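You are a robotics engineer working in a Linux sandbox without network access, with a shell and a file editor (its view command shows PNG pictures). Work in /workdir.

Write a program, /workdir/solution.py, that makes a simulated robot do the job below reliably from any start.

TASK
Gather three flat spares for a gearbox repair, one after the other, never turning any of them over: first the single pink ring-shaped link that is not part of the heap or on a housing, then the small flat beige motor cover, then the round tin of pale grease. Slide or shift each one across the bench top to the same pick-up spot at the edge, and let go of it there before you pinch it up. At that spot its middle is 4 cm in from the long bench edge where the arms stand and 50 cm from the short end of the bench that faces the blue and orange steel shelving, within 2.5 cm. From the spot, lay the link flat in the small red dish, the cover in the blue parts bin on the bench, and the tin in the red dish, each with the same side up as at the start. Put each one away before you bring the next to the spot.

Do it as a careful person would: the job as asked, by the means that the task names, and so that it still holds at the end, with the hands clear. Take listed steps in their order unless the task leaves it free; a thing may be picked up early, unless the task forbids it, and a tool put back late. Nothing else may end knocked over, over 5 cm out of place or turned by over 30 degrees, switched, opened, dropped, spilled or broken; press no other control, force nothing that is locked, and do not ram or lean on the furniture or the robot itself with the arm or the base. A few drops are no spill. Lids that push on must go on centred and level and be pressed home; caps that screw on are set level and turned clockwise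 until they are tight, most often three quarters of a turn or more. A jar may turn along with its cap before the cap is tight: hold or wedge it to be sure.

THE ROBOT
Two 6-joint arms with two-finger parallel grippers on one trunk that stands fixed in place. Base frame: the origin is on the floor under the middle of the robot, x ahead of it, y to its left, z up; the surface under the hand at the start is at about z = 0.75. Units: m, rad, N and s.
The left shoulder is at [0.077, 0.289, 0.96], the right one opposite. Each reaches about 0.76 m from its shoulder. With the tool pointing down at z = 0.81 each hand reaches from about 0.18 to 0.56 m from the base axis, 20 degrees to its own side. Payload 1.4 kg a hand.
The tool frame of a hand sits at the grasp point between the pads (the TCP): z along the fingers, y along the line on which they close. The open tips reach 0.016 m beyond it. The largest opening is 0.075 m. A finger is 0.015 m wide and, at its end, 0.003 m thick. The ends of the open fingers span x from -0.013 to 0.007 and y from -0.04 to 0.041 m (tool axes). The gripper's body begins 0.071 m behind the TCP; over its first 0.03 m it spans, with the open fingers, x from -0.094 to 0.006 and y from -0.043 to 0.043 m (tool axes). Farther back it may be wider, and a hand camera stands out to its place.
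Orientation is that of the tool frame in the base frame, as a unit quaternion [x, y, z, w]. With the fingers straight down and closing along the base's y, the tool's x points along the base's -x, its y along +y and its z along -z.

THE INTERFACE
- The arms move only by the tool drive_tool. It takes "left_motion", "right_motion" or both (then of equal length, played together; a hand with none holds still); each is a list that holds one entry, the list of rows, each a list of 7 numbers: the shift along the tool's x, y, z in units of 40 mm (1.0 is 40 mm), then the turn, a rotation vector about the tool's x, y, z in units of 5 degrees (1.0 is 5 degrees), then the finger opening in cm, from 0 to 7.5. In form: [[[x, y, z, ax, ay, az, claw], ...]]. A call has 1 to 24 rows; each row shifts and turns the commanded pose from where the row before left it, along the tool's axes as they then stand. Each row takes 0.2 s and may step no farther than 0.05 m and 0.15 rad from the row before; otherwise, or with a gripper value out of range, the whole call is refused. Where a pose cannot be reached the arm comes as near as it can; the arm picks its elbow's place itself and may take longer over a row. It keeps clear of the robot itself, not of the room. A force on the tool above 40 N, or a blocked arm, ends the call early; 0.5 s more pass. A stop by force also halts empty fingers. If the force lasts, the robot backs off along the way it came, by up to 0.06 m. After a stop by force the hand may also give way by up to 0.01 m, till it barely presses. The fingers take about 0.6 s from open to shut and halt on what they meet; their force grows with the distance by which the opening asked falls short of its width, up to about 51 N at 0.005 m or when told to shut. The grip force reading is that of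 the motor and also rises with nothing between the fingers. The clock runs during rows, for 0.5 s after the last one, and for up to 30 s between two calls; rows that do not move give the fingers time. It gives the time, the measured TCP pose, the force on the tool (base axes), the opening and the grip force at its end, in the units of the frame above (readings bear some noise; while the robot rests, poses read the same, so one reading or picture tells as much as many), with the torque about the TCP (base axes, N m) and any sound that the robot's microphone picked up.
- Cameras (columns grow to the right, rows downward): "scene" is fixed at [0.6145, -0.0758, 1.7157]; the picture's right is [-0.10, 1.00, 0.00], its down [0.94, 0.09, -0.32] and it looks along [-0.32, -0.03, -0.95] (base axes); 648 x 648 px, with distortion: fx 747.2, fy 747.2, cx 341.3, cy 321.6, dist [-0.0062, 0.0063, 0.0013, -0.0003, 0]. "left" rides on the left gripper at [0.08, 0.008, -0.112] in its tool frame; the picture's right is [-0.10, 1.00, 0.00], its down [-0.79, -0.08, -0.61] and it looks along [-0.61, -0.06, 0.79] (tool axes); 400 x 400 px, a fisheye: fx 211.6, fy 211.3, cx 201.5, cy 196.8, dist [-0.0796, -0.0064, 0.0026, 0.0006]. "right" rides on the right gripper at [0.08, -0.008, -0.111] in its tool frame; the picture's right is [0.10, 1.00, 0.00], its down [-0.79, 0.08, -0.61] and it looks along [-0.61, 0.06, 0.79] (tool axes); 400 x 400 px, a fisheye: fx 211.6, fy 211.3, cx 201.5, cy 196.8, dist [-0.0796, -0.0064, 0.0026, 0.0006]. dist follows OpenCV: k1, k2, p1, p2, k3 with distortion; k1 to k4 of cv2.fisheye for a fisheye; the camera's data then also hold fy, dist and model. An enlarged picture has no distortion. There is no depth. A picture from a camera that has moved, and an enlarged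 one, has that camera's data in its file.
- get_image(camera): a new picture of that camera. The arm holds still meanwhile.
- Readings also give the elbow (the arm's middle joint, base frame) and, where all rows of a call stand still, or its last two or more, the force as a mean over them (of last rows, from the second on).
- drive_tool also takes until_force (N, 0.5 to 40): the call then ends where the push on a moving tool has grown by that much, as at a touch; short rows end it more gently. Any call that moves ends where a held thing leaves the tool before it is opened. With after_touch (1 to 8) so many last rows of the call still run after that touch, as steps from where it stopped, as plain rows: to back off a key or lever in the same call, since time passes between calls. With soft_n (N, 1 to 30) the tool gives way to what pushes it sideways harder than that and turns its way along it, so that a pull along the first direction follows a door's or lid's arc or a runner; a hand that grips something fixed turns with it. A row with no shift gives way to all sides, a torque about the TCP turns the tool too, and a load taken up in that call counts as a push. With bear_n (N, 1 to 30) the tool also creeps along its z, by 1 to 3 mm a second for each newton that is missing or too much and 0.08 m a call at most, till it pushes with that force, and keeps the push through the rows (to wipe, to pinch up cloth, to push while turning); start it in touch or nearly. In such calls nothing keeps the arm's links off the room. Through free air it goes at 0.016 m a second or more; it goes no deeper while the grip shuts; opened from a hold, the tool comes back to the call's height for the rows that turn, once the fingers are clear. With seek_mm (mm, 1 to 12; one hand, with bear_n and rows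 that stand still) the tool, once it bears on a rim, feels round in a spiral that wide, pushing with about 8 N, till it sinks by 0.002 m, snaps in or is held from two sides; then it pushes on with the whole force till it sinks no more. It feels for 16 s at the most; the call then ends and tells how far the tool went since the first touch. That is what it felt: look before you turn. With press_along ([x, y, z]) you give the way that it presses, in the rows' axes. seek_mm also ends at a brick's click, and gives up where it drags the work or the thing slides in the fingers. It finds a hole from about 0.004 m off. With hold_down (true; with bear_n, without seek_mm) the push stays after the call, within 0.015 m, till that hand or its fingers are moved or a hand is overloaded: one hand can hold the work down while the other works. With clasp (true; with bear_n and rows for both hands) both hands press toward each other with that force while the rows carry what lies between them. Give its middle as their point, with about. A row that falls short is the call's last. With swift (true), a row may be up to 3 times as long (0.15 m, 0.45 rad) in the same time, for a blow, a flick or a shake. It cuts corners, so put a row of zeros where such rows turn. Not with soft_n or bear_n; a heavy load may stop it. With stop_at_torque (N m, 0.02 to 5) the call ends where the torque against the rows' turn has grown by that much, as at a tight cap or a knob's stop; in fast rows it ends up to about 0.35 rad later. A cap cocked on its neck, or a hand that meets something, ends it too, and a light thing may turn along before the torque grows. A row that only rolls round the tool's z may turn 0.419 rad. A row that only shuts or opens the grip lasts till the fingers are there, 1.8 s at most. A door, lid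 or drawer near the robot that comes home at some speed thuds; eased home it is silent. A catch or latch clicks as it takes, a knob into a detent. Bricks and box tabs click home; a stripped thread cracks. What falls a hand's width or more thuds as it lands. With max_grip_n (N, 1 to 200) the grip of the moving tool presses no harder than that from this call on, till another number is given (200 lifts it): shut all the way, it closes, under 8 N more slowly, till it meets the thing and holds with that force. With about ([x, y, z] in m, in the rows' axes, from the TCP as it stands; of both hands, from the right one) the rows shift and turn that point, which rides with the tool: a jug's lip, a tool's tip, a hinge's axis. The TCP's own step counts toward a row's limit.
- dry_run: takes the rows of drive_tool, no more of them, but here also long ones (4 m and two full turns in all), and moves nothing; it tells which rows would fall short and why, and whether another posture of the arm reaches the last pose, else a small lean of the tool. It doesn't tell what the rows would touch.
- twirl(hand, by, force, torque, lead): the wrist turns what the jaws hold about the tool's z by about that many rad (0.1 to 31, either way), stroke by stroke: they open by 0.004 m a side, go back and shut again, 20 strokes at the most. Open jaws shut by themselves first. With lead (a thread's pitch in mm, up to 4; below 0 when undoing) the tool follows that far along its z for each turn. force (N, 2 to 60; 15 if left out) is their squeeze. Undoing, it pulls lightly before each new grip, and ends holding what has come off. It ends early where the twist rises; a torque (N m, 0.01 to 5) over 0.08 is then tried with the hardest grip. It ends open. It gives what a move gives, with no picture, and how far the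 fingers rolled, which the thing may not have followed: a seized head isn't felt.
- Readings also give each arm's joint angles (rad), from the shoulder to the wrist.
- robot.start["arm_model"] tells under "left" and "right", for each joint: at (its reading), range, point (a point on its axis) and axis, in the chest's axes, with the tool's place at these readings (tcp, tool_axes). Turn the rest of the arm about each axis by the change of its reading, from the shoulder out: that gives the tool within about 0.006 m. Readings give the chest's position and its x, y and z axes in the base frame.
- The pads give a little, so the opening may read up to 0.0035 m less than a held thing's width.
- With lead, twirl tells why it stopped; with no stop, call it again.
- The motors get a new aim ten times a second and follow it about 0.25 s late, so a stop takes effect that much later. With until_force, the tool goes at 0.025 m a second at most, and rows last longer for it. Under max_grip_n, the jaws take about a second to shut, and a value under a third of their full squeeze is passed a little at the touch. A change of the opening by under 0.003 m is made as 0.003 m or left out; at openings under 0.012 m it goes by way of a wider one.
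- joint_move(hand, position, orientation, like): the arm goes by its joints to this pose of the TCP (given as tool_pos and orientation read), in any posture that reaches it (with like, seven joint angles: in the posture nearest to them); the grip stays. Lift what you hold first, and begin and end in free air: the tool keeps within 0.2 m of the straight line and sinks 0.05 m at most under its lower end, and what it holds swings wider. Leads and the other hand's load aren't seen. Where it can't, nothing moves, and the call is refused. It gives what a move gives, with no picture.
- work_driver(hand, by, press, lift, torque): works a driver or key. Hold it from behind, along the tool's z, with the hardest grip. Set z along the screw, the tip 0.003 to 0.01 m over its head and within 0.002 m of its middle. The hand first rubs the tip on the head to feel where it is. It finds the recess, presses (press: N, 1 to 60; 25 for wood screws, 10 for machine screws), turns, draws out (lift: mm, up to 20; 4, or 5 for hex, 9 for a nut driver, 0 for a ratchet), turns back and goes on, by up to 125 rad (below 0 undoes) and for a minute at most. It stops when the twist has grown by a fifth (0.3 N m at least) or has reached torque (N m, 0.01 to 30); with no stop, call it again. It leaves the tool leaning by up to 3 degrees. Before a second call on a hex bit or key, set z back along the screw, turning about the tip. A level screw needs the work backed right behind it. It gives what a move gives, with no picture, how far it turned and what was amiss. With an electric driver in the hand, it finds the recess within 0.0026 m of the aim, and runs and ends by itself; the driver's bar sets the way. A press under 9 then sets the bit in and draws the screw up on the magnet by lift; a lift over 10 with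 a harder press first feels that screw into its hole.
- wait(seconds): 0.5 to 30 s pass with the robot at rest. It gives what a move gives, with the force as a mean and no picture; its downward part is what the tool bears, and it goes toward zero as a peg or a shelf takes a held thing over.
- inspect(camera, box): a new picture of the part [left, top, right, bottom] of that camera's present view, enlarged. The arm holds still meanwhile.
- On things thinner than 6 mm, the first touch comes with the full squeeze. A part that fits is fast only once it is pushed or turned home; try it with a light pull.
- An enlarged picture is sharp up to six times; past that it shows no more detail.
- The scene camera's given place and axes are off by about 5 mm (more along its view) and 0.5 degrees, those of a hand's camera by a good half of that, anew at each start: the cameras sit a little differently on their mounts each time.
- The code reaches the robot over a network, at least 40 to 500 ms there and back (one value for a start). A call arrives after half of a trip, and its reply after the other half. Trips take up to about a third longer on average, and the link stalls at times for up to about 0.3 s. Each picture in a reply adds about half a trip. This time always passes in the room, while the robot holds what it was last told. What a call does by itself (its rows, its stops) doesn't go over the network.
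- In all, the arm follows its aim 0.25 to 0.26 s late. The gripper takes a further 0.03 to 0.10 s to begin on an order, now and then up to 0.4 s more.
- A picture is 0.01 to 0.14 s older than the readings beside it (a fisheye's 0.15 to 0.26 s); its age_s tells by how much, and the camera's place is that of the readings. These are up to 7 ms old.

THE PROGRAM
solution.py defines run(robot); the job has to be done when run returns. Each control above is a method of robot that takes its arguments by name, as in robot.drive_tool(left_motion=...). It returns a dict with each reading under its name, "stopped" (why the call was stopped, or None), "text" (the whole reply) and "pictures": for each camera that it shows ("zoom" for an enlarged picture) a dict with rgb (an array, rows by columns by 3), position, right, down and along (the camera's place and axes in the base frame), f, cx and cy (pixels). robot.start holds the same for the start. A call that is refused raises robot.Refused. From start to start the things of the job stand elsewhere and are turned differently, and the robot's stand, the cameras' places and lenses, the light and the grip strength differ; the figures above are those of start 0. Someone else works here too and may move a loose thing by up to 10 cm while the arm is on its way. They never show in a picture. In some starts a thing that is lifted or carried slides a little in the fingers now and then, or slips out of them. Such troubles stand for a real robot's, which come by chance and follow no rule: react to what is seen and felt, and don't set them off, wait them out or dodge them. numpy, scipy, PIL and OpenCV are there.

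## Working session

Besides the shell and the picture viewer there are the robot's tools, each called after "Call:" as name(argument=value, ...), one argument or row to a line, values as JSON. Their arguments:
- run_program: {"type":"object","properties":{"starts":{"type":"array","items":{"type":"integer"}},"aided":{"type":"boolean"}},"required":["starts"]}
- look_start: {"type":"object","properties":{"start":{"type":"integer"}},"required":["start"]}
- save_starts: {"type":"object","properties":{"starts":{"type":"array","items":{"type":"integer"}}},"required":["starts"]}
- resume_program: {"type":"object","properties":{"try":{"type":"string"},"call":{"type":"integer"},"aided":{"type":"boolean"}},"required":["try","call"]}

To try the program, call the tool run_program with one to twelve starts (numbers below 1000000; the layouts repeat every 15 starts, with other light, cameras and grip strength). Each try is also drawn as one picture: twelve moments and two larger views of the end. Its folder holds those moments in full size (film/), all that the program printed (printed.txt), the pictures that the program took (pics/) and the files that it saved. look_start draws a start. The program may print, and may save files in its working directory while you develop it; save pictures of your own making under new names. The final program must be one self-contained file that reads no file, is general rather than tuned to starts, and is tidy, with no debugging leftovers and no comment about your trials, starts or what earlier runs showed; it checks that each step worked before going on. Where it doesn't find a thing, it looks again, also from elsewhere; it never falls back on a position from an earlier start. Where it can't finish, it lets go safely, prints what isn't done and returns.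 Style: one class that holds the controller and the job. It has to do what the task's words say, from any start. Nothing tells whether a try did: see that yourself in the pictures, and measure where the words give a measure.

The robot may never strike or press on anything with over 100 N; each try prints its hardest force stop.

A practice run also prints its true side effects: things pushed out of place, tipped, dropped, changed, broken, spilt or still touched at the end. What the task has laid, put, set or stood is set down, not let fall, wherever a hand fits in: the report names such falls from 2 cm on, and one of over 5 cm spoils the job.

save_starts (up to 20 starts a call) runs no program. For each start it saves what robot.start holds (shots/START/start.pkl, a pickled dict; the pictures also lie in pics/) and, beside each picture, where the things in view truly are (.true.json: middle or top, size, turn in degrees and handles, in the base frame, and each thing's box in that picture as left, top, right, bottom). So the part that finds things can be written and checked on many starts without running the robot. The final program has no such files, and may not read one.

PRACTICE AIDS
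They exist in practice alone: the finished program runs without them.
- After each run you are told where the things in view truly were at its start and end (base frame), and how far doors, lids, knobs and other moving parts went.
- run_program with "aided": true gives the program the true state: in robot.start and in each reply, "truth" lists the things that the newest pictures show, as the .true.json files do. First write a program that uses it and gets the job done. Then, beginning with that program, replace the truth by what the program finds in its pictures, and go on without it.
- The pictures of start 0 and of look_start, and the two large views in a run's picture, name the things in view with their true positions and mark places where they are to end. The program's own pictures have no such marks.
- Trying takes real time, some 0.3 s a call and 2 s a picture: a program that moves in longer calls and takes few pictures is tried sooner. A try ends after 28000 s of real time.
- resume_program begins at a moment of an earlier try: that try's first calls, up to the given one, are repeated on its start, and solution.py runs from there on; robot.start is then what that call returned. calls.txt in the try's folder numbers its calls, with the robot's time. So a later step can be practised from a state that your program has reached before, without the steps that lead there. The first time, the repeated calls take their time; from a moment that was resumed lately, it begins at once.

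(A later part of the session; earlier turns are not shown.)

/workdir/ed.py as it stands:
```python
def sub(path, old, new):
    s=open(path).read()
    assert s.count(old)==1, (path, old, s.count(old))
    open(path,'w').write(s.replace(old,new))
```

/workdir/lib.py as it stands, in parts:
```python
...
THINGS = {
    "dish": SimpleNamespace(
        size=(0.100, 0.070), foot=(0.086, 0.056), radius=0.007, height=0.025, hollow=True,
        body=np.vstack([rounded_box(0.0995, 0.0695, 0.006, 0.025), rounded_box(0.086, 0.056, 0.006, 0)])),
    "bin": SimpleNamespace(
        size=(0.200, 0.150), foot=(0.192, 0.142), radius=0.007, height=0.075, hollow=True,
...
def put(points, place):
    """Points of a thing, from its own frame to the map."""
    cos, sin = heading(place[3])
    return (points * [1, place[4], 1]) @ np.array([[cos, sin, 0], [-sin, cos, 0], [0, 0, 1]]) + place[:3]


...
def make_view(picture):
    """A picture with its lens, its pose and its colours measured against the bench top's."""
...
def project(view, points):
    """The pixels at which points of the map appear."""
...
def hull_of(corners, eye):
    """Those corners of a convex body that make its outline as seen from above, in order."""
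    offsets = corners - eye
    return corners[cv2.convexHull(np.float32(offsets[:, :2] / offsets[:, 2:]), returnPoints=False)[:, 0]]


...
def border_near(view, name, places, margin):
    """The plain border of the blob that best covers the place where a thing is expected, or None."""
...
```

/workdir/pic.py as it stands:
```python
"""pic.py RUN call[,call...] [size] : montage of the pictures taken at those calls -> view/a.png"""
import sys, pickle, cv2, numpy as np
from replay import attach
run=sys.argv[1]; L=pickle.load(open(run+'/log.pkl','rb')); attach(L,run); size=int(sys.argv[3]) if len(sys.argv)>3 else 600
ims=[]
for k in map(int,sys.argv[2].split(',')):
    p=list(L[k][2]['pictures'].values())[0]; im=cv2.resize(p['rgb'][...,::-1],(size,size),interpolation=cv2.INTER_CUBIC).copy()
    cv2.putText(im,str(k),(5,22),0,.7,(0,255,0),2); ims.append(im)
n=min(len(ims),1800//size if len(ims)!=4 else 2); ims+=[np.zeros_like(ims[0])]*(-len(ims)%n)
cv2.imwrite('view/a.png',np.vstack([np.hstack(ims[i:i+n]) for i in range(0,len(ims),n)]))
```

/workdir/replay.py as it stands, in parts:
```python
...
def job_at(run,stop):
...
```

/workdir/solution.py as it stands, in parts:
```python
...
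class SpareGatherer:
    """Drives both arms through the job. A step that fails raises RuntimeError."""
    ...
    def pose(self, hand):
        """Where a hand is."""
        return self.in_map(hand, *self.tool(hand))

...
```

```bash
cd /workdir && grep -v -e '^     fit' -e 'corner' runs/012_start2/dev.txt | cut -c1-330 | awk '/== locate cover/{f=1} f' | grep -v -e '^    [0-9]* t' -e 'get_image' | sed -n 1,44p; python pic.py runs/012_start3 3,5,27 600; cp view/a.png view/s3.png; python - <<'EOF'
import pickle
L=pickle.load(open('runs/012_start4/log.pkl','rb'))
for k in (92,95,101):
    print(L[k][2]['text'][:900]); print()
EOF
```

```text
== locate cover bin
   survey dish[525.3 85.2 750.0 3 1] d[-9.7 -5.8] bin[594.9 -213.4 750.0 91 1] d[-11.1 -4.4] link[503.9 87.4 754.0 80 1] d[-6.1 -5.6] cover[373.8 5.1 750.0 37 1] d[-9.2 -4.9] tin[375.9 106.9 750.0 93 1] d[-9.1 -5.1] (0.4s)
== slide_to_spot cover bin
   plan_slide left [373.8 5.1 753.0 37 0] cost 0.4 path [356.8 -25.1 753.0 37 0] [339.8 -55.4 753.0 37 0] (0.4s)
   survey dish[525.3 85.2 750.0 3 1] d[-9.7 -5.8] bin[594.9 -213.4 750.0 91 1] d[-11.1 -4.4] link[503.9 87.4 754.0 80 1] d[-6.1 -5.6] cover[373.8 5.1 750.0 37 1] d[-9.2 -4.9] tin?[375.9 106.9 750.0 93 1] d[-9.1 -5.1] (0.4s)
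   align left n=5 shift [-13.7 6.6 -0.1] turn [ 0.2  3.3 -4.8] (0.2s)
   note cover True [373.2 4.7 750.0 37 1] d[-9.8 -5.3] cands 0.95/0.95 (0.0s)
   hover_over left [373.2 4.7 753.0 37 0] cost 0.4 (1.1s)
== pinch cover
   note cover True [373.5 3.3 750.0 35 1] d[-9.5 -6.7] cands 0.94/0.94 (0.0s)
== release left
== withdraw
== locate cover bin
    150 inspect scene [259, 257, 372, 370] 
   note cover True [343.3 -51.5 750.0 37 1] d[-8.7 -5.5] cands 0.97/0.97 (0.1s)
   survey dish[525.3 85.2 750.0 3 1] d[-9.7 -5.8] bin[594.9 -213.4 750.0 91 1] d[-11.1 -4.4] link[503.9 87.4 754.0 80 1] d[-6.1 -5.6] cover[343.3 -51.5 750.0 37 1] d[-8.7 -5.5] tin[375.9 106.9 750.0 93 1] d[-9.1 -5.1] (0.6s)
== put_away cover bin
   survey dish[525.3 85.2 750.0 3 1] d[-9.7 -5.8] bin[594.9 -213.4 750.0 91 1] d[-11.1 -4.4] link[503.9 87.4 754.0 80 1] d[-6.1 -5.6] cover?[343.3 -51.5 750.0 37 1] d[-8.7 -5.5] tin[375.9 106.9 750.0 93 1] d[-9.1 -5.1] (0.5s)
   align right n=0 shift [-10.7 0.8 0.2] turn [-0.1  1.9  0.8] (0.2s)
   note cover True [340.9 -32.0 750.0 36 1] d[-11.1 14.0] cands 0.93/0.93 (0.0s)
   survey dish[525.3 85.2 750.0 3 1] d[-9.7 -5.8] bin[594.9 -213.4 750.0 91 1] d[-11.1 -4.4] link[503.9 87.4 754.0 80 1] d[-6.1 -5.6] cover?[340.9 -32.0 750.0 36 1] d[-11.1 14.0] tin[375.9 106.9 750.0 93 1] d[-9.1 -5.1] (0.4s)
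   align right n=3 shift [-9.1 4.2 -0.3] turn [-4.3  2.1 -2.9] (0.3s)
   note cover True [341.0 -32.3 750.0 34 1] d[-11.0 13.7] cands 0.95/0.95 (0.1s)
   hover_over right [341.0 -32.3 754.6 36 17] cost 0.3 (1.9s)
  !! put_away it is no longer at the spot
== withdraw
== locate cover bin
    161 inspect scene [259, 257, 372, 370] 
   note cover True [343.3 -51.5 750.0 37 1] d[-8.7 -5.5] cands 0.97/0.97 (0.1s)
   survey dish[525.3 85.2 750.0 3 1] d[-9.7 -5.8] bin[594.9 -213.4 750.0 91 1] d[-11.1 -4.4] link[503.9 87.4 754.0 80 1] d[-6.1 -5.6] cover[343.3 -51.5 750.0 37 1] d[-8.7 -5.5] tin[375.9 106.9 750.0 93 1] d[-9.1 -5.1] (0.6s)
== put_away cover bin
   survey dish[525.3 85.2 750.0 3 1] d[-9.7 -5.8] bin[594.9 -213.4 750.0 91 1] d[-11.1 -4.4] link[503.9 87.4 754.0 80 1] d[-6.1 -5.6] cover?[343.3 -51.5 750.0 37 1] d[-8.7 -5.5] tin[375.9 106.9 750.0 93 1] d[-9.1 -5.1] (0.4s)
   align right n=0 shift [-9.1 4.2 -0.3] turn [-4.3  2.1 -2.9] (0.2s)
   note cover True [341.6 -32.4 750.0 33 1] d[-10.4 13.6] cands 0.94/0.94 (0.0s)
   survey dish[525.3 85.2 750.0 3 1] d[-9.7 -5.8] bin[594.9 -213.4 750.0 91 1] d[-11.1 -4.4] link[503.9 87.4 754.0 80 1] d[-6.1 -5.6] cover?[341.6 -32.4 750.0 33 1] d[-10.4 13.6] tin[375.9 106.9 750.0 93 1] d[-9.1 -5.1] (0.5s)
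   align right n=4 shift [-10.0 3.5 -5.2] turn [-5.   1.3 -3.5] (0.4s)
   note cover True [337.1 -35.5 750.0 32 1] d[-14.9 10.5] cands 0.93/0.93 (0.0s)
   hover_over right [337.1 -35.5 754.6 33 17] cost 0.3 (2.0s)
  !! put_away it is no longer at the spot
== withdraw
== locate cover bin
    172 inspect scene [259, 257, 372, 370] 
   note cover True [343.3 -51.5 750.0 37 1] d[-8.7 -5.5] cands 0.97/0.97 (0.0s)
   survey dish[525.3 85.2 750.0 3 1] d[-9.7 -5.8] bin[594.9 -213.4 750.0 91 1] d[-11.1 -4.4] link[503.9 87.4 754.0 80 1] d[-6.1 -5.6] cover[343.3 -51.5 750.0 37 1] d[-8.7 -5.5] tin[375.9 106.9 750.0 93 1] d[-9.1 -5.1] (0.5s)
time_s: 121.0
left_tool_pos: [0.2591, 0.4515, 0.9959]
left_orientation: [0.001, 1.0, -0.01, 0.008]
left_wrist_force: [-1.0, -0.1, -0.7]
left_moment: [0.03, 0.0, 0.03]
left_finger_gap: 0.0751
left_grasp_force: 0.0
left_joint angles: [-0.572, 0.054, 0.0, 1.705, 1.382, 1.545, -0.574]
left_elbow: [0.0889, 0.319, 1.224]
right_tool_pos: [0.2673, 0.0002, 0.8794]
right_orientation: [-0.345, 0.925, -0.053, -0.15]
right_wrist_force: [-3.3, -4.1, -0.6]
right_moment: [0.02, -0.02, 0.08]
right_finger_gap: 0.0537
right_grasp_force: 0.0
right_joint angles: [0.913, 0.909, 0.0, 1.016, 1.531, 1.503, 0.188]
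right_elbow: [0.2, -0.119, 1.1219]
right hand out of reach, approached as far as the arm can: row 16 (row 16: joint 4 at its end (1 is at the shoulder); short by 0.019 m and 0.035 rad)
right joints allow a turn about the tool's z of: [1.92, -2.269]
chest position: [0.0001, -0.0001, 0.9599]
chest axes: [

time_s: 122.8
left_tool_pos: [0.2591, 0.4515, 0.9959]
left_orientation: [0.001, 1.0, -0.01, 0.008]
left_wrist_force: [-0.4, -0.6, -0.9]
left_moment: [0.01, -0.04, 0.03]
left_finger_gap: 0.0751
left_grasp_force: 0.0
left_joint angles: [-0.572, 0.054, 0.0, 1.705, 1.382, 1.545, -0.574]
left_elbow: [0.0889, 0.319, 1.224]
right_tool_pos: [0.2673, 0.0031, 0.8792]
right_orientation: [-0.341, 0.926, -0.042, -0.154]
right_wrist_force: [-4.4, -4.3, -0.3]
right_moment: [-0.01, -0.04, 0.01]
right_finger_gap: 0.0537
right_grasp_force: 0.0
right_joint angles: [0.909, 0.915, 0.0, 1.005, 1.531, 1.482, 0.188]
right_elbow: [0.201, -0.119, 1.1209]
right hand out of reach, approached as far as the arm can: row 2 (row 2: joint 4 at its end (1 is at the shoulder); short by 0.004 m and 0.0 rad)
right joints allow a turn about the tool's z of: [1.92, -2.269]
chest position: [0.0001, -0.0001, 0.9599]
chest axes:

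time_s: 131.4
left_tool_pos: [0.2592, 0.4515, 0.9959]
left_orientation: [0.001, 1.0, -0.01, 0.008]
left_wrist_force: [-0.2, 0.8, 0.2]
left_mean force: [-0.51, -0.36, -0.39]
left_moment: [0.03, -0.03, -0.07]
left_finger_gap: 0.0751
left_grasp_force: 0.0
left_joint angles: [-0.572, 0.054, 0.0, 1.703, 1.382, 1.545, -0.574]
left_elbow: [0.0889, 0.319, 1.224]
right_tool_pos: [0.2363, -0.4736, 0.9982]
right_orientation: [-0.002, 1.0, 0.016, 0.004]
right_wrist_force: [-2.6, 3.0, -2.0]
right_mean force: [-2.87, 2.33, -2.28]
right_moment: [-0.07, 0.02, -0.05]
right_finger_gap: 0.0745
right_grasp_force: 0.0
right_joint angles: [-0.684, 0.044, 0.0, 1.709, 1.403, 1.543, -0.688]
right_elbow: [0.0851, -0.32, 1.224]
right joints allow a turn about the tool's z of: [2.967, -1.396]
chest position: [0.0001, -0.0001, 0.9599]
chest axes: [[1.0, 0.0, 0.0], [0.0, 1.0, 0.0], [0.0, 0.0, 1.0]]
```

View /workdir/view/s3.png

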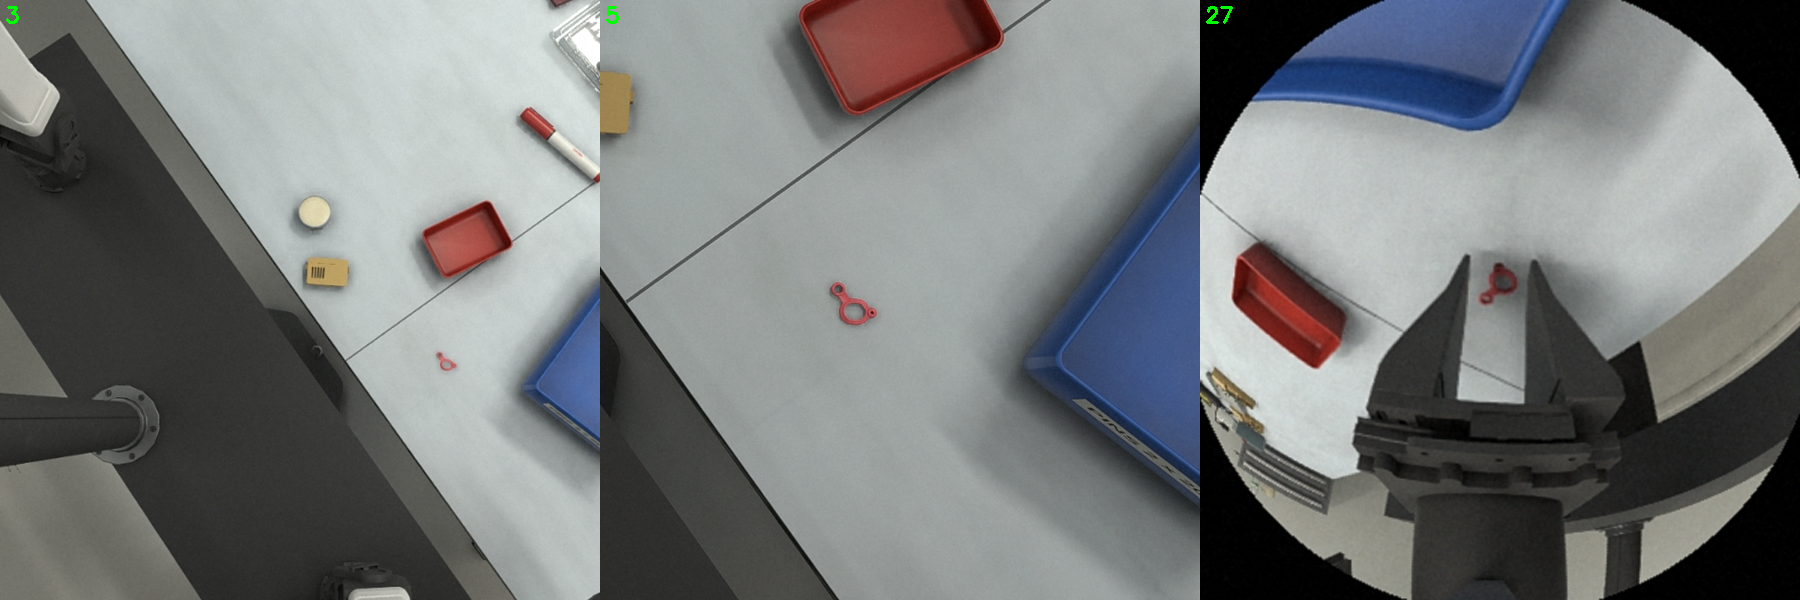

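```bash
cd /workdir && python - <<'EOF'
import pickle, numpy as np
L=pickle.load(open('runs/012_start4/log.pkl','rb'))
print([k for k in L[92][2]]); print({k:v for k,v in L[92][2].items() if 'reach' in k or k=='stopped'})
m=L[0][2]['arm_model']['right']
for k in m: print(k, np.round(m[k],3).tolist())
EOF
grep -e 'fit' -e 'align' -e 'hover_over' -e 'note' -e '^==' runs/012_start2/dev.txt | cut -c1-200 | sed -n 1,95p; grep -c "out of reach" runs/012_*/calls.txt; python pic.py runs/012_start2 153,154,156,157 600
```

```text
['stopped', 'text', 'time_s', 'left_tool_pos', 'left_orientation', 'left_wrist_force', 'left_moment', 'left_finger_gap', 'left_grasp_force', 'left_joint angles', 'left_elbow', 'right_tool_pos', 'right_orientation', 'right_wrist_force', 'right_moment', 'right_finger_gap', 'right_grasp_force', 'right_joint angles', 'right_elbow', 'right hand out of reach, approached as far as the arm can', "right joints allow a turn about the tool's z of", 'chest position', 'chest axes', 'truth', 'pictures']
{'stopped': None, 'right hand out of reach, approached as far as the arm can': 'row 16 (row 16: joint 4 at its end (1 is at the shoulder); short by 0.019 m and 0.035 rad)'}
at [0.225, 0.151, 0.0, 1.657, 1.33, 1.563, 0.224]
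range [[-2.583, 3.019], [-1.536, 2.059], [0.0, 0.0], [0.035, 3.054], [-1.536, 1.536], [0.035, 3.107], [-2.059, 2.059]]
point [[0.06, -0.3, -0.041], [0.08, -0.296, 0.0], [0.08, -0.296, 0.0], [0.118, -0.287, 0.261], [0.364, -0.23, 0.262], [0.403, -0.222, 0.188], [0.364, -0.23, 0.152]]
axis [[0.0, 0.0, 1.0], [-0.223, 0.975, 0.0], [0.0, 0.0, 0.0], [-0.223, 0.975, 0.0], [-0.223, 0.975, 0.0], [-0.975, -0.223, -0.004], [0.002, 0.008, -1.0]]
== withdraw
   note dish True [525.3 85.2 750.0 3 1] d[-9.7 -5.8] cands 0.99/0.99 (0.1s)
   note bin True [594.9 -213.4 750.0 91 1] d[-11.1 -4.4] cands 0.99/0.99 (0.1s)
   note link True [455.6 -80.7 750.0 -37 1] d[-10.4 -6.7] cands 0.98/0.98 (0.1s)
   note cover True [373.8 5.1 750.0 37 1] d[-9.2 -4.9] cands 0.97/0.97 (0.1s)
   note tin True [375.9 106.9 750.0 93 1] d[-9.1 -5.1] cands 0.98/0.98 (0.0s)
== calibrate left
     fit [99.1 -135.9 -171.6] [ -3.5 -19.8  -1.7] {'bin': (70, 2.6), 'link': (12, 26.8), 'cover': (64, 4.0), 'tin': (64, 1.8)}
     fit [98.7 -136.3 -172.0] [ -3.5 -19.8  -1.5] {'bin': (70, 2.7), 'cover': (64, 3.9), 'tin': (64, 1.9)}
     fit [-11.8 -0.4 11.3] [-2.5  2.  -4.5] {'bin': (70, 0.3), 'tin': (64, 0.1)}
   align left n=2 shift [-11.8 -0.4 11.3] turn [-2.5  2.  -4.5] (0.4s)
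     fit [1.2 1.5 -9.2] [ 1.7  0.7 -0. ] {'dish': (78, 0.3), 'bin': (67, 0.3), 'cover': (74, 0.2), 'tin': (60, 0.4)}
   align left n=4 shift [-10.6 1.1 2.1] turn [-0.8  2.8 -4.4] (0.1s)
== calibrate right
     fit [-9.0 -1.3 -1.5] [0.4 2.  0.8] {'dish': (73, 44.5), 'bin': (70, 0.1), 'link': (21, 0.1), 'cover': (69, 0.4), 'tin': (59, 0.1)}
     fit [-10.9 -1.5 -3.5] [0.5 1.5 0.7] {'bin': (70, 0.1), 'link': (21, 0.1), 'cover': (69, 0.4), 'tin': (59, 0.2)}
   align right n=4 shift [-10.9 -1.5 -3.5] turn [0.5 1.5 0.7] (0.2s)
     fit [176.2 37.5 -57.6] [-2.4 50.1 15.6] {'dish': (67, 1.9), 'bin': (60, 1.3), 'link': (18, 3.3), 'cover': (74, 1.3), 'tin': (55, 2.1)}
     fit [175.6 38.0 -60.8] [-1.6 49.3 16.3] {'dish': (67, 1.8), 'bin': (60, 1.3), 'cover': (74, 1.1), 'tin': (55, 2.1)}
     fit [12.3 134.2 -58.2] [-40.9  -6.7 -14.2] {'dish': (67, 2.7), 'bin': (60, 0.6), 'cover': (74, 1.4)}
     fit [0.5 -1.5 5.0] [-2.9  0.3 -0.6] {'bin': (60, 0.1), 'cover': (74, 0.5)}
   align right n=2 shift [-10.3 -3.0 1.5] turn [-2.4  1.8  0.1] (0.6s)
     fit [-0.4 3.8 -1.3] [2.3 0.1 0.7] {'dish': (80, 0.9), 'bin': (67, 0.2), 'link': (18, 0.2), 'cover': (70, 0.4), 'tin': (61, 0.1)}
   align right n=5 shift [-10.7 0.8 0.2] turn [-0.1  1.9  0.8] (0.2s)
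== withdraw
== locate link dish
== slide_to_spot link dish
     fit [1.6 -12.4 -2.5] [-2.1 -0.1  0. ] {'dish': (74, 0.3), 'bin': (71, 0.3), 'link': (33, 0.4), 'cover': (75, 0.3), 'edge': (8, 14.2)}
     fit [1.6 -12.4 -2.5] [-2.1 -0.1  0. ] {'dish': (74, 0.2), 'bin': (71, 0.3), 'link': (33, 0.5), 'cover': (75, 0.3)}
   align right n=0 shift [-10.7 0.8 0.2] turn [-0.1  1.9  0.8] (0.3s)
   note link True [456.4 -67.2 750.0 -39 1] d[-9.6 6.8] cands 0.85/0.85 (0.1s)
     fit [1.1 -12.4 -1.0] [-2.1  0.3  0.2] {'dish': (75, 0.5), 'bin': (66, 0.2), 'link': (34, 10.7), 'cover': (80, 0.3), 'edge': (14, 5.8)}
     fit [0.8 -12.9 -0.7] [-2.   0.5  0.1] {'dish': (75, 0.4), 'bin': (66, 0.2), 'cover': (80, 0.3), 'edge': (14, 5.1)}
     fit [1.0 -12.2 -1.3] [-2.1  0.1  0.2] {'dish': (75, 0.4), 'bin': (66, 0.2), 'cover': (80, 0.2)}
   align right n=0 shift [-10.7 0.8 0.2] turn [-0.1  1.9  0.8] (0.4s)
   note link True [455.7 -67.8 750.0 -38 1] d[-10.3 6.2] cands 0.87/0.87 (0.1s)
   hover_over right [458.9 -70.3 751.1 -25 12] cost 5.2 (5.1s)
== pinch link
   note link True [456.0 -68.8 750.0 -38 1] d[-10.0 5.2] cands 0.88/0.88 (0.1s)
== release right
== withdraw
== locate link dish
   note link True [343.6 -72.4 750.0 37 1] d[-7.4 -6.4] cands 0.97/0.97 (0.1s)
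== slide_to_spot link dish
     fit [6.2 3.9 -6.9] [ 2.1  0.6 -0.1] {'bin': (77, 0.2), 'link': (30, 0.6), 'cover': (76, 0.2), 'tin': (59, 0.1), 'edge': (18, 0.3)}
   align left n=5 shift [-4.4 5.1 -4.8] turn [ 1.3  3.6 -4.5] (0.2s)
   note link True [343.0 -73.1 750.0 36 1] d[-8.0 -7.1] cands 0.90/0.90 (0.1s)
   hover_over left [346.2 -70.7 750.0 -129 0] cost 3.7 (2.6s)
== pinch link
   note link True [344.1 -72.1 750.0 36 1] d[-6.9 -6.1] cands 0.87/0.87 (0.1s)
== release left
== withdraw
== locate link dish
   note link True [340.1 -58.4 750.0 39 1] d[-6.9 -5.4] cands 0.98/0.98 (0.1s)
== put_away link dish
     fit [-0.2 -0.2 -0.7] [ 0.2 -0.3 -0.2] {'bin': (52, 0.4), 'link': (30, 0.7), 'cover': (78, 0.5), 'tin': (57, 0.1), 'edge': (23, 0.1)}
   align left n=5 shift [-4.5 4.8 -5.5] turn [ 1.5  3.3 -4.7] (0.2s)
   note link True [339.6 -58.7 750.0 39 1] d[-7.4 -5.7] cands 0.91/0.91 (0.1s)
   hover_over left [342.7 -56.1 750.6 -127 6] cost 3.2 (1.8s)
== pinch link
   note link True [340.0 -58.4 750.0 37 1] d[-7.0 -5.4] cands 0.88/0.88 (0.2s)
== carry link
     fit [-2.9 -7.7 3.2] [-1.5 -0.3 -0.7] {'dish': (78, 0.5), 'bin': (73, 0.5), 'cover': (68, 0.3), 'tin': (79, 0.4), 'edge': (25, 0.1)}
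   align left n=5 shift [-7.4 -2.9 -2.3] turn [ 0.1  2.9 -5.4] (0.2s)
== release left
     fit [-0.3 0.4 -1.0] [-0.3  0.1  0.2] {'dish': (77, 0.4), 'link': (26, 0.5), 'cover': (68, 0.3), 'tin': (70, 0.5), 'edge': (38, 0.1)}
   align left n=5 shift [-7.8 -2.5 -3.3] turn [-0.2  3.  -5.2] (0.2s)
   note link True [503.9 87.4 754.0 80 1] d[-6.1 -5.6] cands 0.91/0.91 (0.3s)
== withdraw
== locate link dish
== withdraw
== locate cover bin
== slide_to_spot cover bin
     fit [-6.0 9.2 3.2] [0.4 0.3 0.4] {'dish': (62, 0.6), 'bin': (71, 0.7), 'cover': (77, 0.4), 'tin': (56, 0.2), 'edge': (50, 0.2)}
   align left n=5 shift [-13.7 6.6 -0.1] turn [ 0.2  3.3 -4.8] (0.2s)
   note cover True [373.2 4.7 750.0 37 1] d[-9.8 -5.3] cands 0.95/0.95 (0.0s)
   hover_over left [373.2 4.7 753.0 37 0] cost 0.4 (1.1s)
== pinch cover
   note cover True [373.5 3.3 750.0 35 1] d[-9.5 -6.7] cands 0.94/0.94 (0.0s)
== release left
== withdraw
== locate cover bin
   note cover True [343.3 -51.5 750.0 37 1] d[-8.7 -5.5] cands 0.97/0.97 (0.1s)
== put_away cover bin
     fit [4.2 -14.3 -4.0] [-3.3 -0.7 -0.3] {'dish': (70, 0.2), 'bin': (69, 0.5), 'cover': (80, 0.6), 'edge': (50, 0.1)}
   align right n=0 shift [-10.7 0.8 0.2] turn [-0.1  1.9  0.8] (0.2s)
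   note cover True [340.9 -32.0 750.0 36 1] d[-11.1 14.0] cands 0.93/0.93 (0.0s)
     fit [-0.5 1.8 3.5] [-4.8  1.  -2.5] {'dish': (79, 2.8), 'bin': (80, 0.6), 'cover': (76, 0.8), 'edge': (50, 3.2)}
     fit [1.6 3.4 -0.5] [-4.4  0.1 -3.6] {'dish': (79, 1.4), 'bin': (80, 1.3), 'cover': (76, 0.7)}
   align right n=3 shift [-9.1 4.2 -0.3] turn [-4.3  2.1 -2.9] (0.3s)
   note cover True [341.0 -32.3 750.0 34 1] d[-11.0 13.7] cands 0.95/0.95 (0.1s)
   hover_over right [341.0 -32.3 754.6 36 17] cost 0.3 (1.9s)
== withdraw
== locate cover bin
   note cover True [343.3 -51.5 750.0 37 1] d[-8.7 -5.5] cands 0.97/0.97 (0.1s)
runs/012_start1/calls.txt:0
runs/012_start2/calls.txt:0
runs/012_start3/calls.txt:0
runs/012_start4/calls.txt:0
runs/012_start5/calls.txt:0
runs/012_start6/calls.txt:0
runs/012_start7/calls.txt:0Traceback (most recent call last):
  File "<stdin>", line 5, in <module>
    return _wrapfunc(a, 'round', decimals=decimals, out=out)
    return _wrapit(obj, method, *args, **kwds)
    result = getattr(arr, method)(*args, **kwds)
numpy._core._exceptions._UFuncOutputCastingError: Cannot cast ufunc 'multiply' output from dtype('float64') to dtype('bool') with casting rule 'same_kind'
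Traceback (most recent call last):
  File "/workdir/pic.py", line 7, in <module>
    p=list(L[k][2]['pictures'].values())[0]; im=cv2.resize(p['rgb'][...,::-1],(size,size),interpolation=cv2.INTER_CUBIC).copy()
      ~~~~~~~~~~~~~~~~~~~~~~~~~~~~~~~~~~^^^
IndexError: list index out of range
```

```bash
cd /workdir
cat > dump_align.py <<'EOF'
"""dump_align.py RUN... : store every align case of these runs (needs the solution.py that made them)"""
import sys, pickle, copy, os, numpy as np
import replay, solution as S
os.makedirs('cases',exist_ok=True)
orig=S.SpareGatherer.align
for run in sys.argv[1:]:
    cases=[]
    def spy(self,hand,view,*a,**k):
        cases.append(dict(run=run,call=view.call,hand=hand,rgb=view.rgb,cam={k:copy.deepcopy(getattr(view,k)) for k in ('position','axes','focal','centre','fisheye','dist')},
            places=copy.deepcopy(self.places),edge=self.edge,pivot=self.pose(hand),a=a,k=k,true=copy.deepcopy(S.TRUE),shift=self.arms[hand].shift.copy(),turn=self.arms[hand].turn.copy()))
        return orig(self,hand,view,*a,**k)
    S.SpareGatherer.align=spy
    replay.job_at(run,10**9)
    pickle.dump(cases,open('cases/'+os.path.basename(run)+'.pkl','wb')); print(run,len(cases))
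EOF
(python dump_align.py runs/012_start1 runs/012_start2 runs/012_start5 & python dump_align.py runs/012_start3 runs/012_start4 runs/012_start6 runs/012_start7; wait)
grep -h -e ' fit ' -e '   align' runs/012_start[1567]/dev.txt | cut -c1-190 | grep -B1 -A3 -E "\(([0-9]+), ([1-9][0-9]*\.|0\.9)" | head -90
```

```text
The link lies in the dish.
The cover lies in the bin.
The tin lies in the dish.
runs/012_start1 16
Trouble with the cover: it is no longer at the spot.
Trouble with the cover: it is no longer at the spot.
Trouble with the cover: it is no longer at the spot.
Trouble with the cover: it is no longer at the spot.
Trouble with the cover: it is no longer at the spot.
Trouble with the cover: it is no longer at the spot.
Trouble with the cover: it is no longer at the spot.
Trouble with the cover: it is no longer at the spot.
Trouble with the cover: it is no longer at the spot.
Trouble with the cover: it is no longer at the spot.
Cannot go on: the cover did not get into the bin.
The link lies in the dish.
The cover lies in the bin.
The tin is NOT put away in the dish.
runs/012_start2 35
The link lies in the dish.
The cover lies in the bin.
The tin lies in the dish.
runs/012_start5 16
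Trouble with the link: the hand's camera does not see it.
Trouble with the link: the hand's camera does not see it.
Trouble with the link: the hand's camera does not see it.
Trouble with the link: the hand's camera does not see it.
Trouble with the link: the hand's camera does not see it.
Trouble with the link: the hand's camera does not see it.
Trouble with the link: the hand's camera does not see it.
Trouble with the link: the hand's camera does not see it.
Trouble with the link: the hand's camera does not see it.
Trouble with the link: the hand's camera does not see it.
Trouble with the link: the hand's camera does not see it.
Trouble with the link: the hand's camera does not see it.
Cannot go on: the link did not get into the dish.
The link is NOT put away in the dish.
The cover is NOT put away in the bin.
The tin is NOT put away in the dish.
runs/012_start3 16
Trouble with the cover: the right hand is held up.
Trouble with the cover: the right hand is held up.
Trouble with the cover: the right hand is held up.
Trouble with the cover: the right hand is held up.
Trouble with the cover: the right hand is held up.
Trouble with the cover: the right hand is held up.
Trouble with the cover: the right hand is held up.
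Trouble with the cover: the right hand is held up.
Trouble with the cover: the right hand is held up.
Trouble with the cover: the right hand is held up.
Trouble with the cover: the right hand is held up.
Trouble with the cover: the right hand is held up.
Cannot go on: the cover did not get into the bin.
The link lies in the dish.
The cover is NOT put away in the bin.
The tin is NOT put away in the dish.
runs/012_start4 20
Trouble with the link: it is no longer at the spot.
The link lies in the dish.
The cover lies in the bin.
The tin lies in the dish.
runs/012_start6 19
The link lies in the dish.
The cover lies in the bin.
The tin lies in the dish.
runs/012_start7 18
     fit [-8.0 10.7 11.4] [-1.4 -5.1  1.9] {'dish': (69, 0.2), 'bin': (73, 0.4), 'link': (10, 30.2), 'cover': (66, 0.2), 'tin': (74, 0.1)}
     fit [-8.1 10.7 11.4] [-1.4 -5.1  1.9] {'dish': (69, 0.2), 'bin': (73, 0.4), 'cover': (66, 0.2), 'tin': (74, 0.1)}
   align left n=4 shift [-8.1 10.7 11.4] turn [-1.4 -5.1  1.9] (0.2s)
     fit [-2.9 -13.2 -9.8] [-2.1  1.2  0.3] {'dish': (70, 0.2), 'bin': (78, 0.2), 'cover': (72, 0.2), 'tin': (64, 0.1)}
--
   align right n=5 shift [-4.7 4.9 3.0] turn [-2.9 -1.5  3. ] (0.1s)
     fit [0.6 0.7 -1.2] [ 0.8  0.3 -0.3] {'dish': (74, 0.3), 'bin': (76, 0.4), 'link': (33, 0.9), 'cover': (80, 0.2), 'edge': (23, 0.1)}
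   align right n=5 shift [-4.1 5.6 1.8] turn [-2.1 -1.2  2.7] (0.1s)
     fit [0.7 -1.7 -3.0] [-0.1 -1.4 -0.8] {'dish': (80, 0.3), 'link': (32, 0.5), 'cover': (79, 0.3)}
   align right n=3 shift [-3.4 3.9 -1.2] turn [-2.2 -2.6  1.9] (0.1s)
--
   align right n=2 shift [-3.8 9.7 1.9] turn [-2.6 -1.7  3.6] (0.1s)
     fit [-0.1 -1.8 -1.0] [-0.   0.3 -0.2] {'dish': (73, 0.4), 'bin': (78, 0.3), 'link': (17, 1.3), 'cover': (79, 0.4)}
   align right n=4 shift [-3.9 7.9 1.0] turn [-2.6 -1.3  3.4] (0.2s)
     fit [2.4 1.0 -0.9] [-0.6 -1.5  0.9] {'dish': (56, 0.1), 'bin': (75, 1.5), 'tin': (77, 0.2), 'edge': (43, 0.1)}
     fit [2.5 1.1 -0.9] [-0.7 -1.3  0.9] {'dish': (56, 0.1), 'tin': (77, 0.3), 'edge': (43, 0.1)}
   align left n=3 shift [-10.1 -1.1 0.7] turn [-4.7 -2.4  2.2] (0.2s)
     fit [2.0 -8.8 1.0] [ 0.4 -0.6 -0.4] {'dish': (74, 0.4), 'bin': (61, 0.3), 'link': (15, 1.1), 'tin': (71, 0.4)}
   align right n=4 shift [-1.9 -0.9 2.0] turn [-2.3 -1.9  3. ] (0.2s)
     fit [-6.1 7.3 -0.7] [-0.9  0.2 -0.5] {'dish': (78, 0.8), 'bin': (76, 0.3), 'link': (21, 0.4)}
   align right n=3 shift [-8.0 6.5 1.2] turn [-3.2 -1.7  2.5] (0.1s)
     fit [2.1 -2.4 -0.6] [-0.2  0.4  0.1] {'dish': (80, 0.2), 'bin': (80, 0.2), 'link': (27, 0.3), 'tin': (71, 5.8)}
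     fit [1.8 -2.4 -0.7] [-0.1  0.2  0.1] {'dish': (80, 0.2), 'bin': (80, 0.2), 'link': (27, 0.4)}
   align right n=3 shift [-6.2 4.0 0.5] turn [-3.3 -1.5  2.5] (0.2s)
     fit [1.5 0.9 3.5] [ 0.3 -1.3 -1.2] {'dish': (75, 0.3), 'bin': (73, 0.5), 'link': (15, 0.1), 'cover': (61, 0.4), 'tin': (69, 0.1)}
--
   align right n=4 shift [-3.7 0.3 5.2] turn [-0.6  1.4 -1.3] (0.1s)
     fit [121.2 61.2 -102.9] [-4.6 38.7 14.7] {'dish': (65, 4.6), 'bin': (76, 1.9), 'link': (7, 0.3), 'cover': (71, 1.8), 'tin': (62, 8.4)}
     fit [122.2 57.8 -91.9] [-7.8 38.7 12.8] {'dish': (65, 4.9), 'bin': (76, 1.7), 'link': (7, 0.4), 'cover': (71, 1.8)}
     fit [3.9 -6.3 -3.9] [-1.1 -0.1  0.3] {'bin': (76, 0.2), 'link': (7, 0.1), 'cover': (71, 0.2)}
   align right n=3 shift [0.2 -6.0 1.3] turn [-1.6  1.2 -1. ] (0.5s)
     fit [2.2 -7.1 -2.3] [-0.5 -0.3 -0. ] {'dish': (73, 0.2), 'bin': (70, 0.2), 'link': (32, 0.8), 'edge': (15, 0.2)}
--
   align left n=5 shift [0.9 -3.0 -1.8] turn [ 0.5 -1.8 -0.8] (0.2s)
     fit [-0.2 -0.1 4.7] [ 0.2  0.7 -0.7] {'dish': (79, 0.4), 'bin': (80, 18.7), 'tin': (67, 0.2)}
     fit [-0.3 -0.5 4.6] [ 0.2  0.7 -0.8] {'dish': (79, 0.5), 'tin': (67, 0.2)}
   align left n=2 shift [0.6 -3.4 2.9] turn [ 0.7 -1.1 -1.7] (0.2s)
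     fit [-0.0 0.1 -2.2] [-0.2  0.2 -0.4] {'dish': (79, 0.5), 'bin': (78, 16.4), 'link': (25, 2.9), 'tin': (75, 0.1)}
     fit [-0.3 0.4 -2.2] [-0.9 -0.  -0.4] {'dish': (79, 0.3), 'link': (25, 2.5), 'tin': (75, 0.1)}
     fit [-0.4 0.2 -2.0] [-0.8 -0.1 -0.5] {'dish': (79, 0.4), 'tin': (75, 0.1)}
   align left n=2 shift [0.2 -3.3 0.9] turn [-0.1 -1.2 -2.1] (0.3s)
     fit [2.8 -1.6 -5.3] [-0.2  0.1  1.2] {'dish': (75, 0.2), 'bin': (79, 0.2), 'link': (18, 0.6), 'cover': (77, 0.3), 'tin': (79, 0.2), 'edge': (28, 0.1)}
--
   align right n=4 shift [5.5 -15.9 -4.7] turn [-2.5  0.1 -1.3] (0.1s)
     fit [-7.6 10.1 4.1] [1.  1.4 0.3] {'dish': (75, 0.2), 'bin': (79, 0.2), 'link': (13, 1.4)}
   align right n=0 shift [5.5 -15.9 -4.7] turn [-2.5  0.1 -1.3] (0.1s)
     fit [-3.3 -1.2 3.3] [2.  1.8 0.7] {'dish': (79, 0.4), 'bin': (79, 7.1), 'link': (15, 1.0), 'cover': (79, 0.2)}
     fit [-5.5 -1.4 5.4] [1.7 1.4 0.4] {'dish': (79, 0.3), 'link': (15, 1.0), 'cover': (79, 0.2)}
   align right n=3 shift [-0.0 -17.4 0.7] turn [-0.8  1.5 -0.9] (0.3s)
     fit [-1.2 -0.3 1.9] [ 0.3  0.1 -0.2] {'dish': (71, 0.3), 'bin': (75, 0.3), 'link': (25, 0.8), 'tin': (80, 0.1), 'edge': (33, 0.1)}
   align left n=5 shift [1.8 -5.2 -2.6] turn [ 0.  -1.  -1.1] (0.1s)
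     fit [0.0 2.7 1.8] [ 0.1 -0.   0.2] {'dish': (69, 0.4), 'bin': (73, 0.2), 'link': (20, 0.9), 'tin': (68, 0.7), 'edge': (25, 0.3)}
   align left n=5 shift [1.9 -2.4 -0.8] turn [ 0.1 -1.1 -0.9] (0.2s)
     fit [-0.8 -1.2 1.1] [ 0.4 -0.1 -0. ] {'dish': (77, 0.6), 'bin': (73, 0.5), 'link': (23, 0.5)}
   align left n=3 shift [1.1 -3.7 0.3] turn [ 0.5 -1.1 -0.9] (0.2s)
     fit [0.3 1.9 -0.7] [ 0.3 -0.4  0.4] {'dish': (78, 0.3), 'bin': (77, 0.5), 'link': (23, 0.5), 'tin': (71, 3.9)}
     fit [0.8 1.9 -0.6] [ 0.2 -0.1  0.3] {'dish': (78, 0.2), 'bin': (77, 0.5), 'link': (23, 0.6)}
   align left n=3 shift [1.8 -1.8 -0.4] turn [ 0.7 -1.2 -0.7] (0.3s)
     fit [2.0 -9.4 3.7] [ 0.1 -2.3 -0.5] {'dish': (74, 0.3), 'bin': (75, 0.6), 'link': (16, 0.2), 'cover': (68, 0.3), 'tin': (58, 0.2)}
   align left n=5 shift [2.0 -9.4 3.7] turn [ 0.1 -2.3 -0.5] (0.1s)
     fit [2.4 -13.8 -12.5] [ 0.  -1.3  1. ] {'dish': (76, 0.5), 'bin': (63, 0.2), 'link': (18, 35.8), 'cover': (69, 0.2), 'tin': (79, 0.3)}
     fit [2.4 -13.9 -12.6] [ 0.  -1.4  1. ] {'dish': (76, 0.5), 'bin': (63, 0.2), 'cover': (69, 0.2), 'tin': (79, 0.3)}
   align left n=4 shift [4.4 -23.3 -8.9] turn [ 0.1 -3.6  0.5] (0.3s)
     fit [56.7 38.4 -99.5] [11.5 20.   1.4] {'dish': (71, 8.5), 'link': (12, 26.7), 'cover': (63, 0.6), 'tin': (40, 0.7)}
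     fit [53.6 33.4 -94.1] [11.3 20.6  0.8] {'dish': (71, 9.6), 'cover': (63, 0.6), 'tin': (40, 0.6)}
     fit [-6.4 -22.4 14.6] [-1.1 -2.6  2.7] {'cover': (63, 0.3), 'tin': (40, 0.3)}
   align right n=2 shift [-6.4 -22.4 14.6] turn [-1.1 -2.6  2.7] (0.4s)
     fit [5.4 13.3 -17.9] [ 1.5  0.7 -0.8] {'dish': (62, 58.9), 'bin': (64, 0.3), 'link': (12, 43.6), 'cover': (66, 0.3), 'tin': (63, 0.3)}
     fit [4.9 13.5 -18.3] [ 1.5  0.5 -0.9] {'bin': (64, 0.3), 'link': (12, 43.7), 'cover': (66, 0.2), 'tin': (63, 0.3)}
     fit [4.7 13.5 -18.4] [ 1.5  0.5 -0.9] {'bin': (64, 0.3), 'cover': (66, 0.3), 'tin': (63, 0.3)}
   align right n=3 shift [-1.7 -8.9 -3.8] turn [ 0.4 -2.1  1.8] (0.3s)
     fit [-2.4 5.7 10.0] [-0.6  0.9 -0.7] {'dish': (75, 0.2), 'bin': (67, 0.3), 'link': (29, 0.3), 'cover': (80, 0.6), 'tin': (56, 0.2)}
--
   align left n=4 shift [0.5 -19.8 2.3] turn [-0.5 -1.6 -0.2] (0.1s)
     fit [-1.1 -1.6 -3.0] [-0.2 -0.  -0.1] {'dish': (80, 0.8), 'bin': (68, 0.9), 'link': (32, 0.6), 'cover': (67, 0.2), 'edge': (37, 0.1)}
   align left n=5 shift [-0.6 -21.4 -0.7] turn [-0.6 -1.6 -0.3] (0.2s)
     fit [2.2 -5.5 3.3] [0.4 0.6 0.6] {'dish': (78, 0.4), 'bin': (70, 1.6), 'link': (29, 0.5), 'cover': (72, 0.3), 'edge': (41, 0.1)}
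     fit [2.5 -6.1 2.5] [0.9 0.8 0.6] {'dish': (78, 0.3), 'link': (29, 0.4), 'cover': (72, 0.3), 'edge': (41, 0.1)}
   align right n=4 shift [0.8 -15.0 -1.2] turn [ 1.3 -1.3  2.4] (0.2s)
     fit [1.4 1.9 2.2] [ 0.2 -0.3 -0. ] {'dish': (76, 0.3), 'bin': (36, 0.1), 'link': (26, 0.7), 'cover': (77, 0.7), 'edge': (39, 0.1)}
--
   align left n=4 shift [1.2 -19.9 2.1] turn [ 0.3 -1.5 -0.9] (0.1s)
     fit [0.3 1.5 -0.6] [ 0.  -0.1  0.2] {'dish': (76, 0.5), 'bin': (32, 0.2), 'link': (20, 1.2), 'cover': (78, 0.3), 'edge': (40, 0.1)}
   align left n=5 shift [1.4 -18.5 1.4] turn [ 0.4 -1.6 -0.8] (0.2s)
     fit [0.5 2.5 -2.3] [-1.3 -0.7  0.5] {'dish': (40, 0.6), 'bin': (77, 0.4), 'cover': (77, 0.5), 'tin': (73, 0.5), 'edge': (38, 0.3)}
   align left n=5 shift [2.0 -16.0 -0.9] turn [-0.9 -2.3 -0.2] (0.2s)
--
   align right n=4 shift [1.8 -13.4 2.4] turn [-0.2 -1.3  2.4] (0.2s)
     fit [-2.5 2.8 1.0] [-0.9 -0.2  0.2] {'dish': (73, 0.2), 'bin': (76, 0.4), 'link': (19, 1.3)}
   align right n=3 shift [-0.6 -10.6 3.5] turn [-1.  -1.5  2.6] (0.2s)
```

```bash
cd /workdir && cat > t_align.py <<'EOF'
import sys, pickle, glob, copy, numpy as np, cv2
from types import SimpleNamespace
import lib as S
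def view_of(c):
    cam=c['cam']; ax=cam['axes']
    p=dict(rgb=c['rgb'],position=cam['position'],right=ax[:,0],down=ax[:,1],along=ax[:,2],f=cam['focal'][0],fy=cam['focal'][1],cx=cam['centre'][0]+.5,cy=cam['centre'][1]+.5,dist=cam['dist'],model='fisheye' if cam['fisheye'] else '')
    return S.make_view(p)
def draw(c,v,borders=None,size=600):
    k=size/400; im=cv2.resize(c['rgb'][...,::-1],None,fx=k,fy=k,interpolation=cv2.INTER_CUBIC).copy()
    for n,pl in c['places'].items():
        h=S.hull_of(S.put(S.THINGS[n].body,pl),v.position)
        b=np.linspace(h,np.roll(h,-1,axis=0),6,endpoint=False,axis=1).reshape(-1,3)
        cv2.polylines(im,[np.int32((S.project(v,b)+.5)*k*16-8)],True,(0,255,0),1,cv2.LINE_AA,4)
    for n,b in (borders or {}).items():
        if b is not None:
            for p in b: cv2.circle(im,tuple(np.int32((p+.5)*k)),1,(255,0,255),-1)
    cv2.putText(im,f"{c['run'][-6:]} {c['call']}",(5,20),0,.6,(0,255,255),2)
    return im
def load(run): return pickle.load(open(f'cases/{run}.pkl','rb'))
if __name__=='__main__':
    ims=[]
    for run,i in (('012_start2',0),('012_start2',2),('012_start2',3),('012_start5',3),('012_start7',2),('012_start7',3)):
        c=load(run)[i]; v=view_of(c); m=int(v.focal[0]*(.1+.16))
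        ims.append(draw(c,v,{n:S.border_near(v,n,c['places'],m) for n in c['places']}))
    cv2.imwrite('view/a.png',np.vstack([np.hstack(ims[:3]),np.hstack(ims[3:])]))
EOF
python t_align.py
```

```text
(no output)
```

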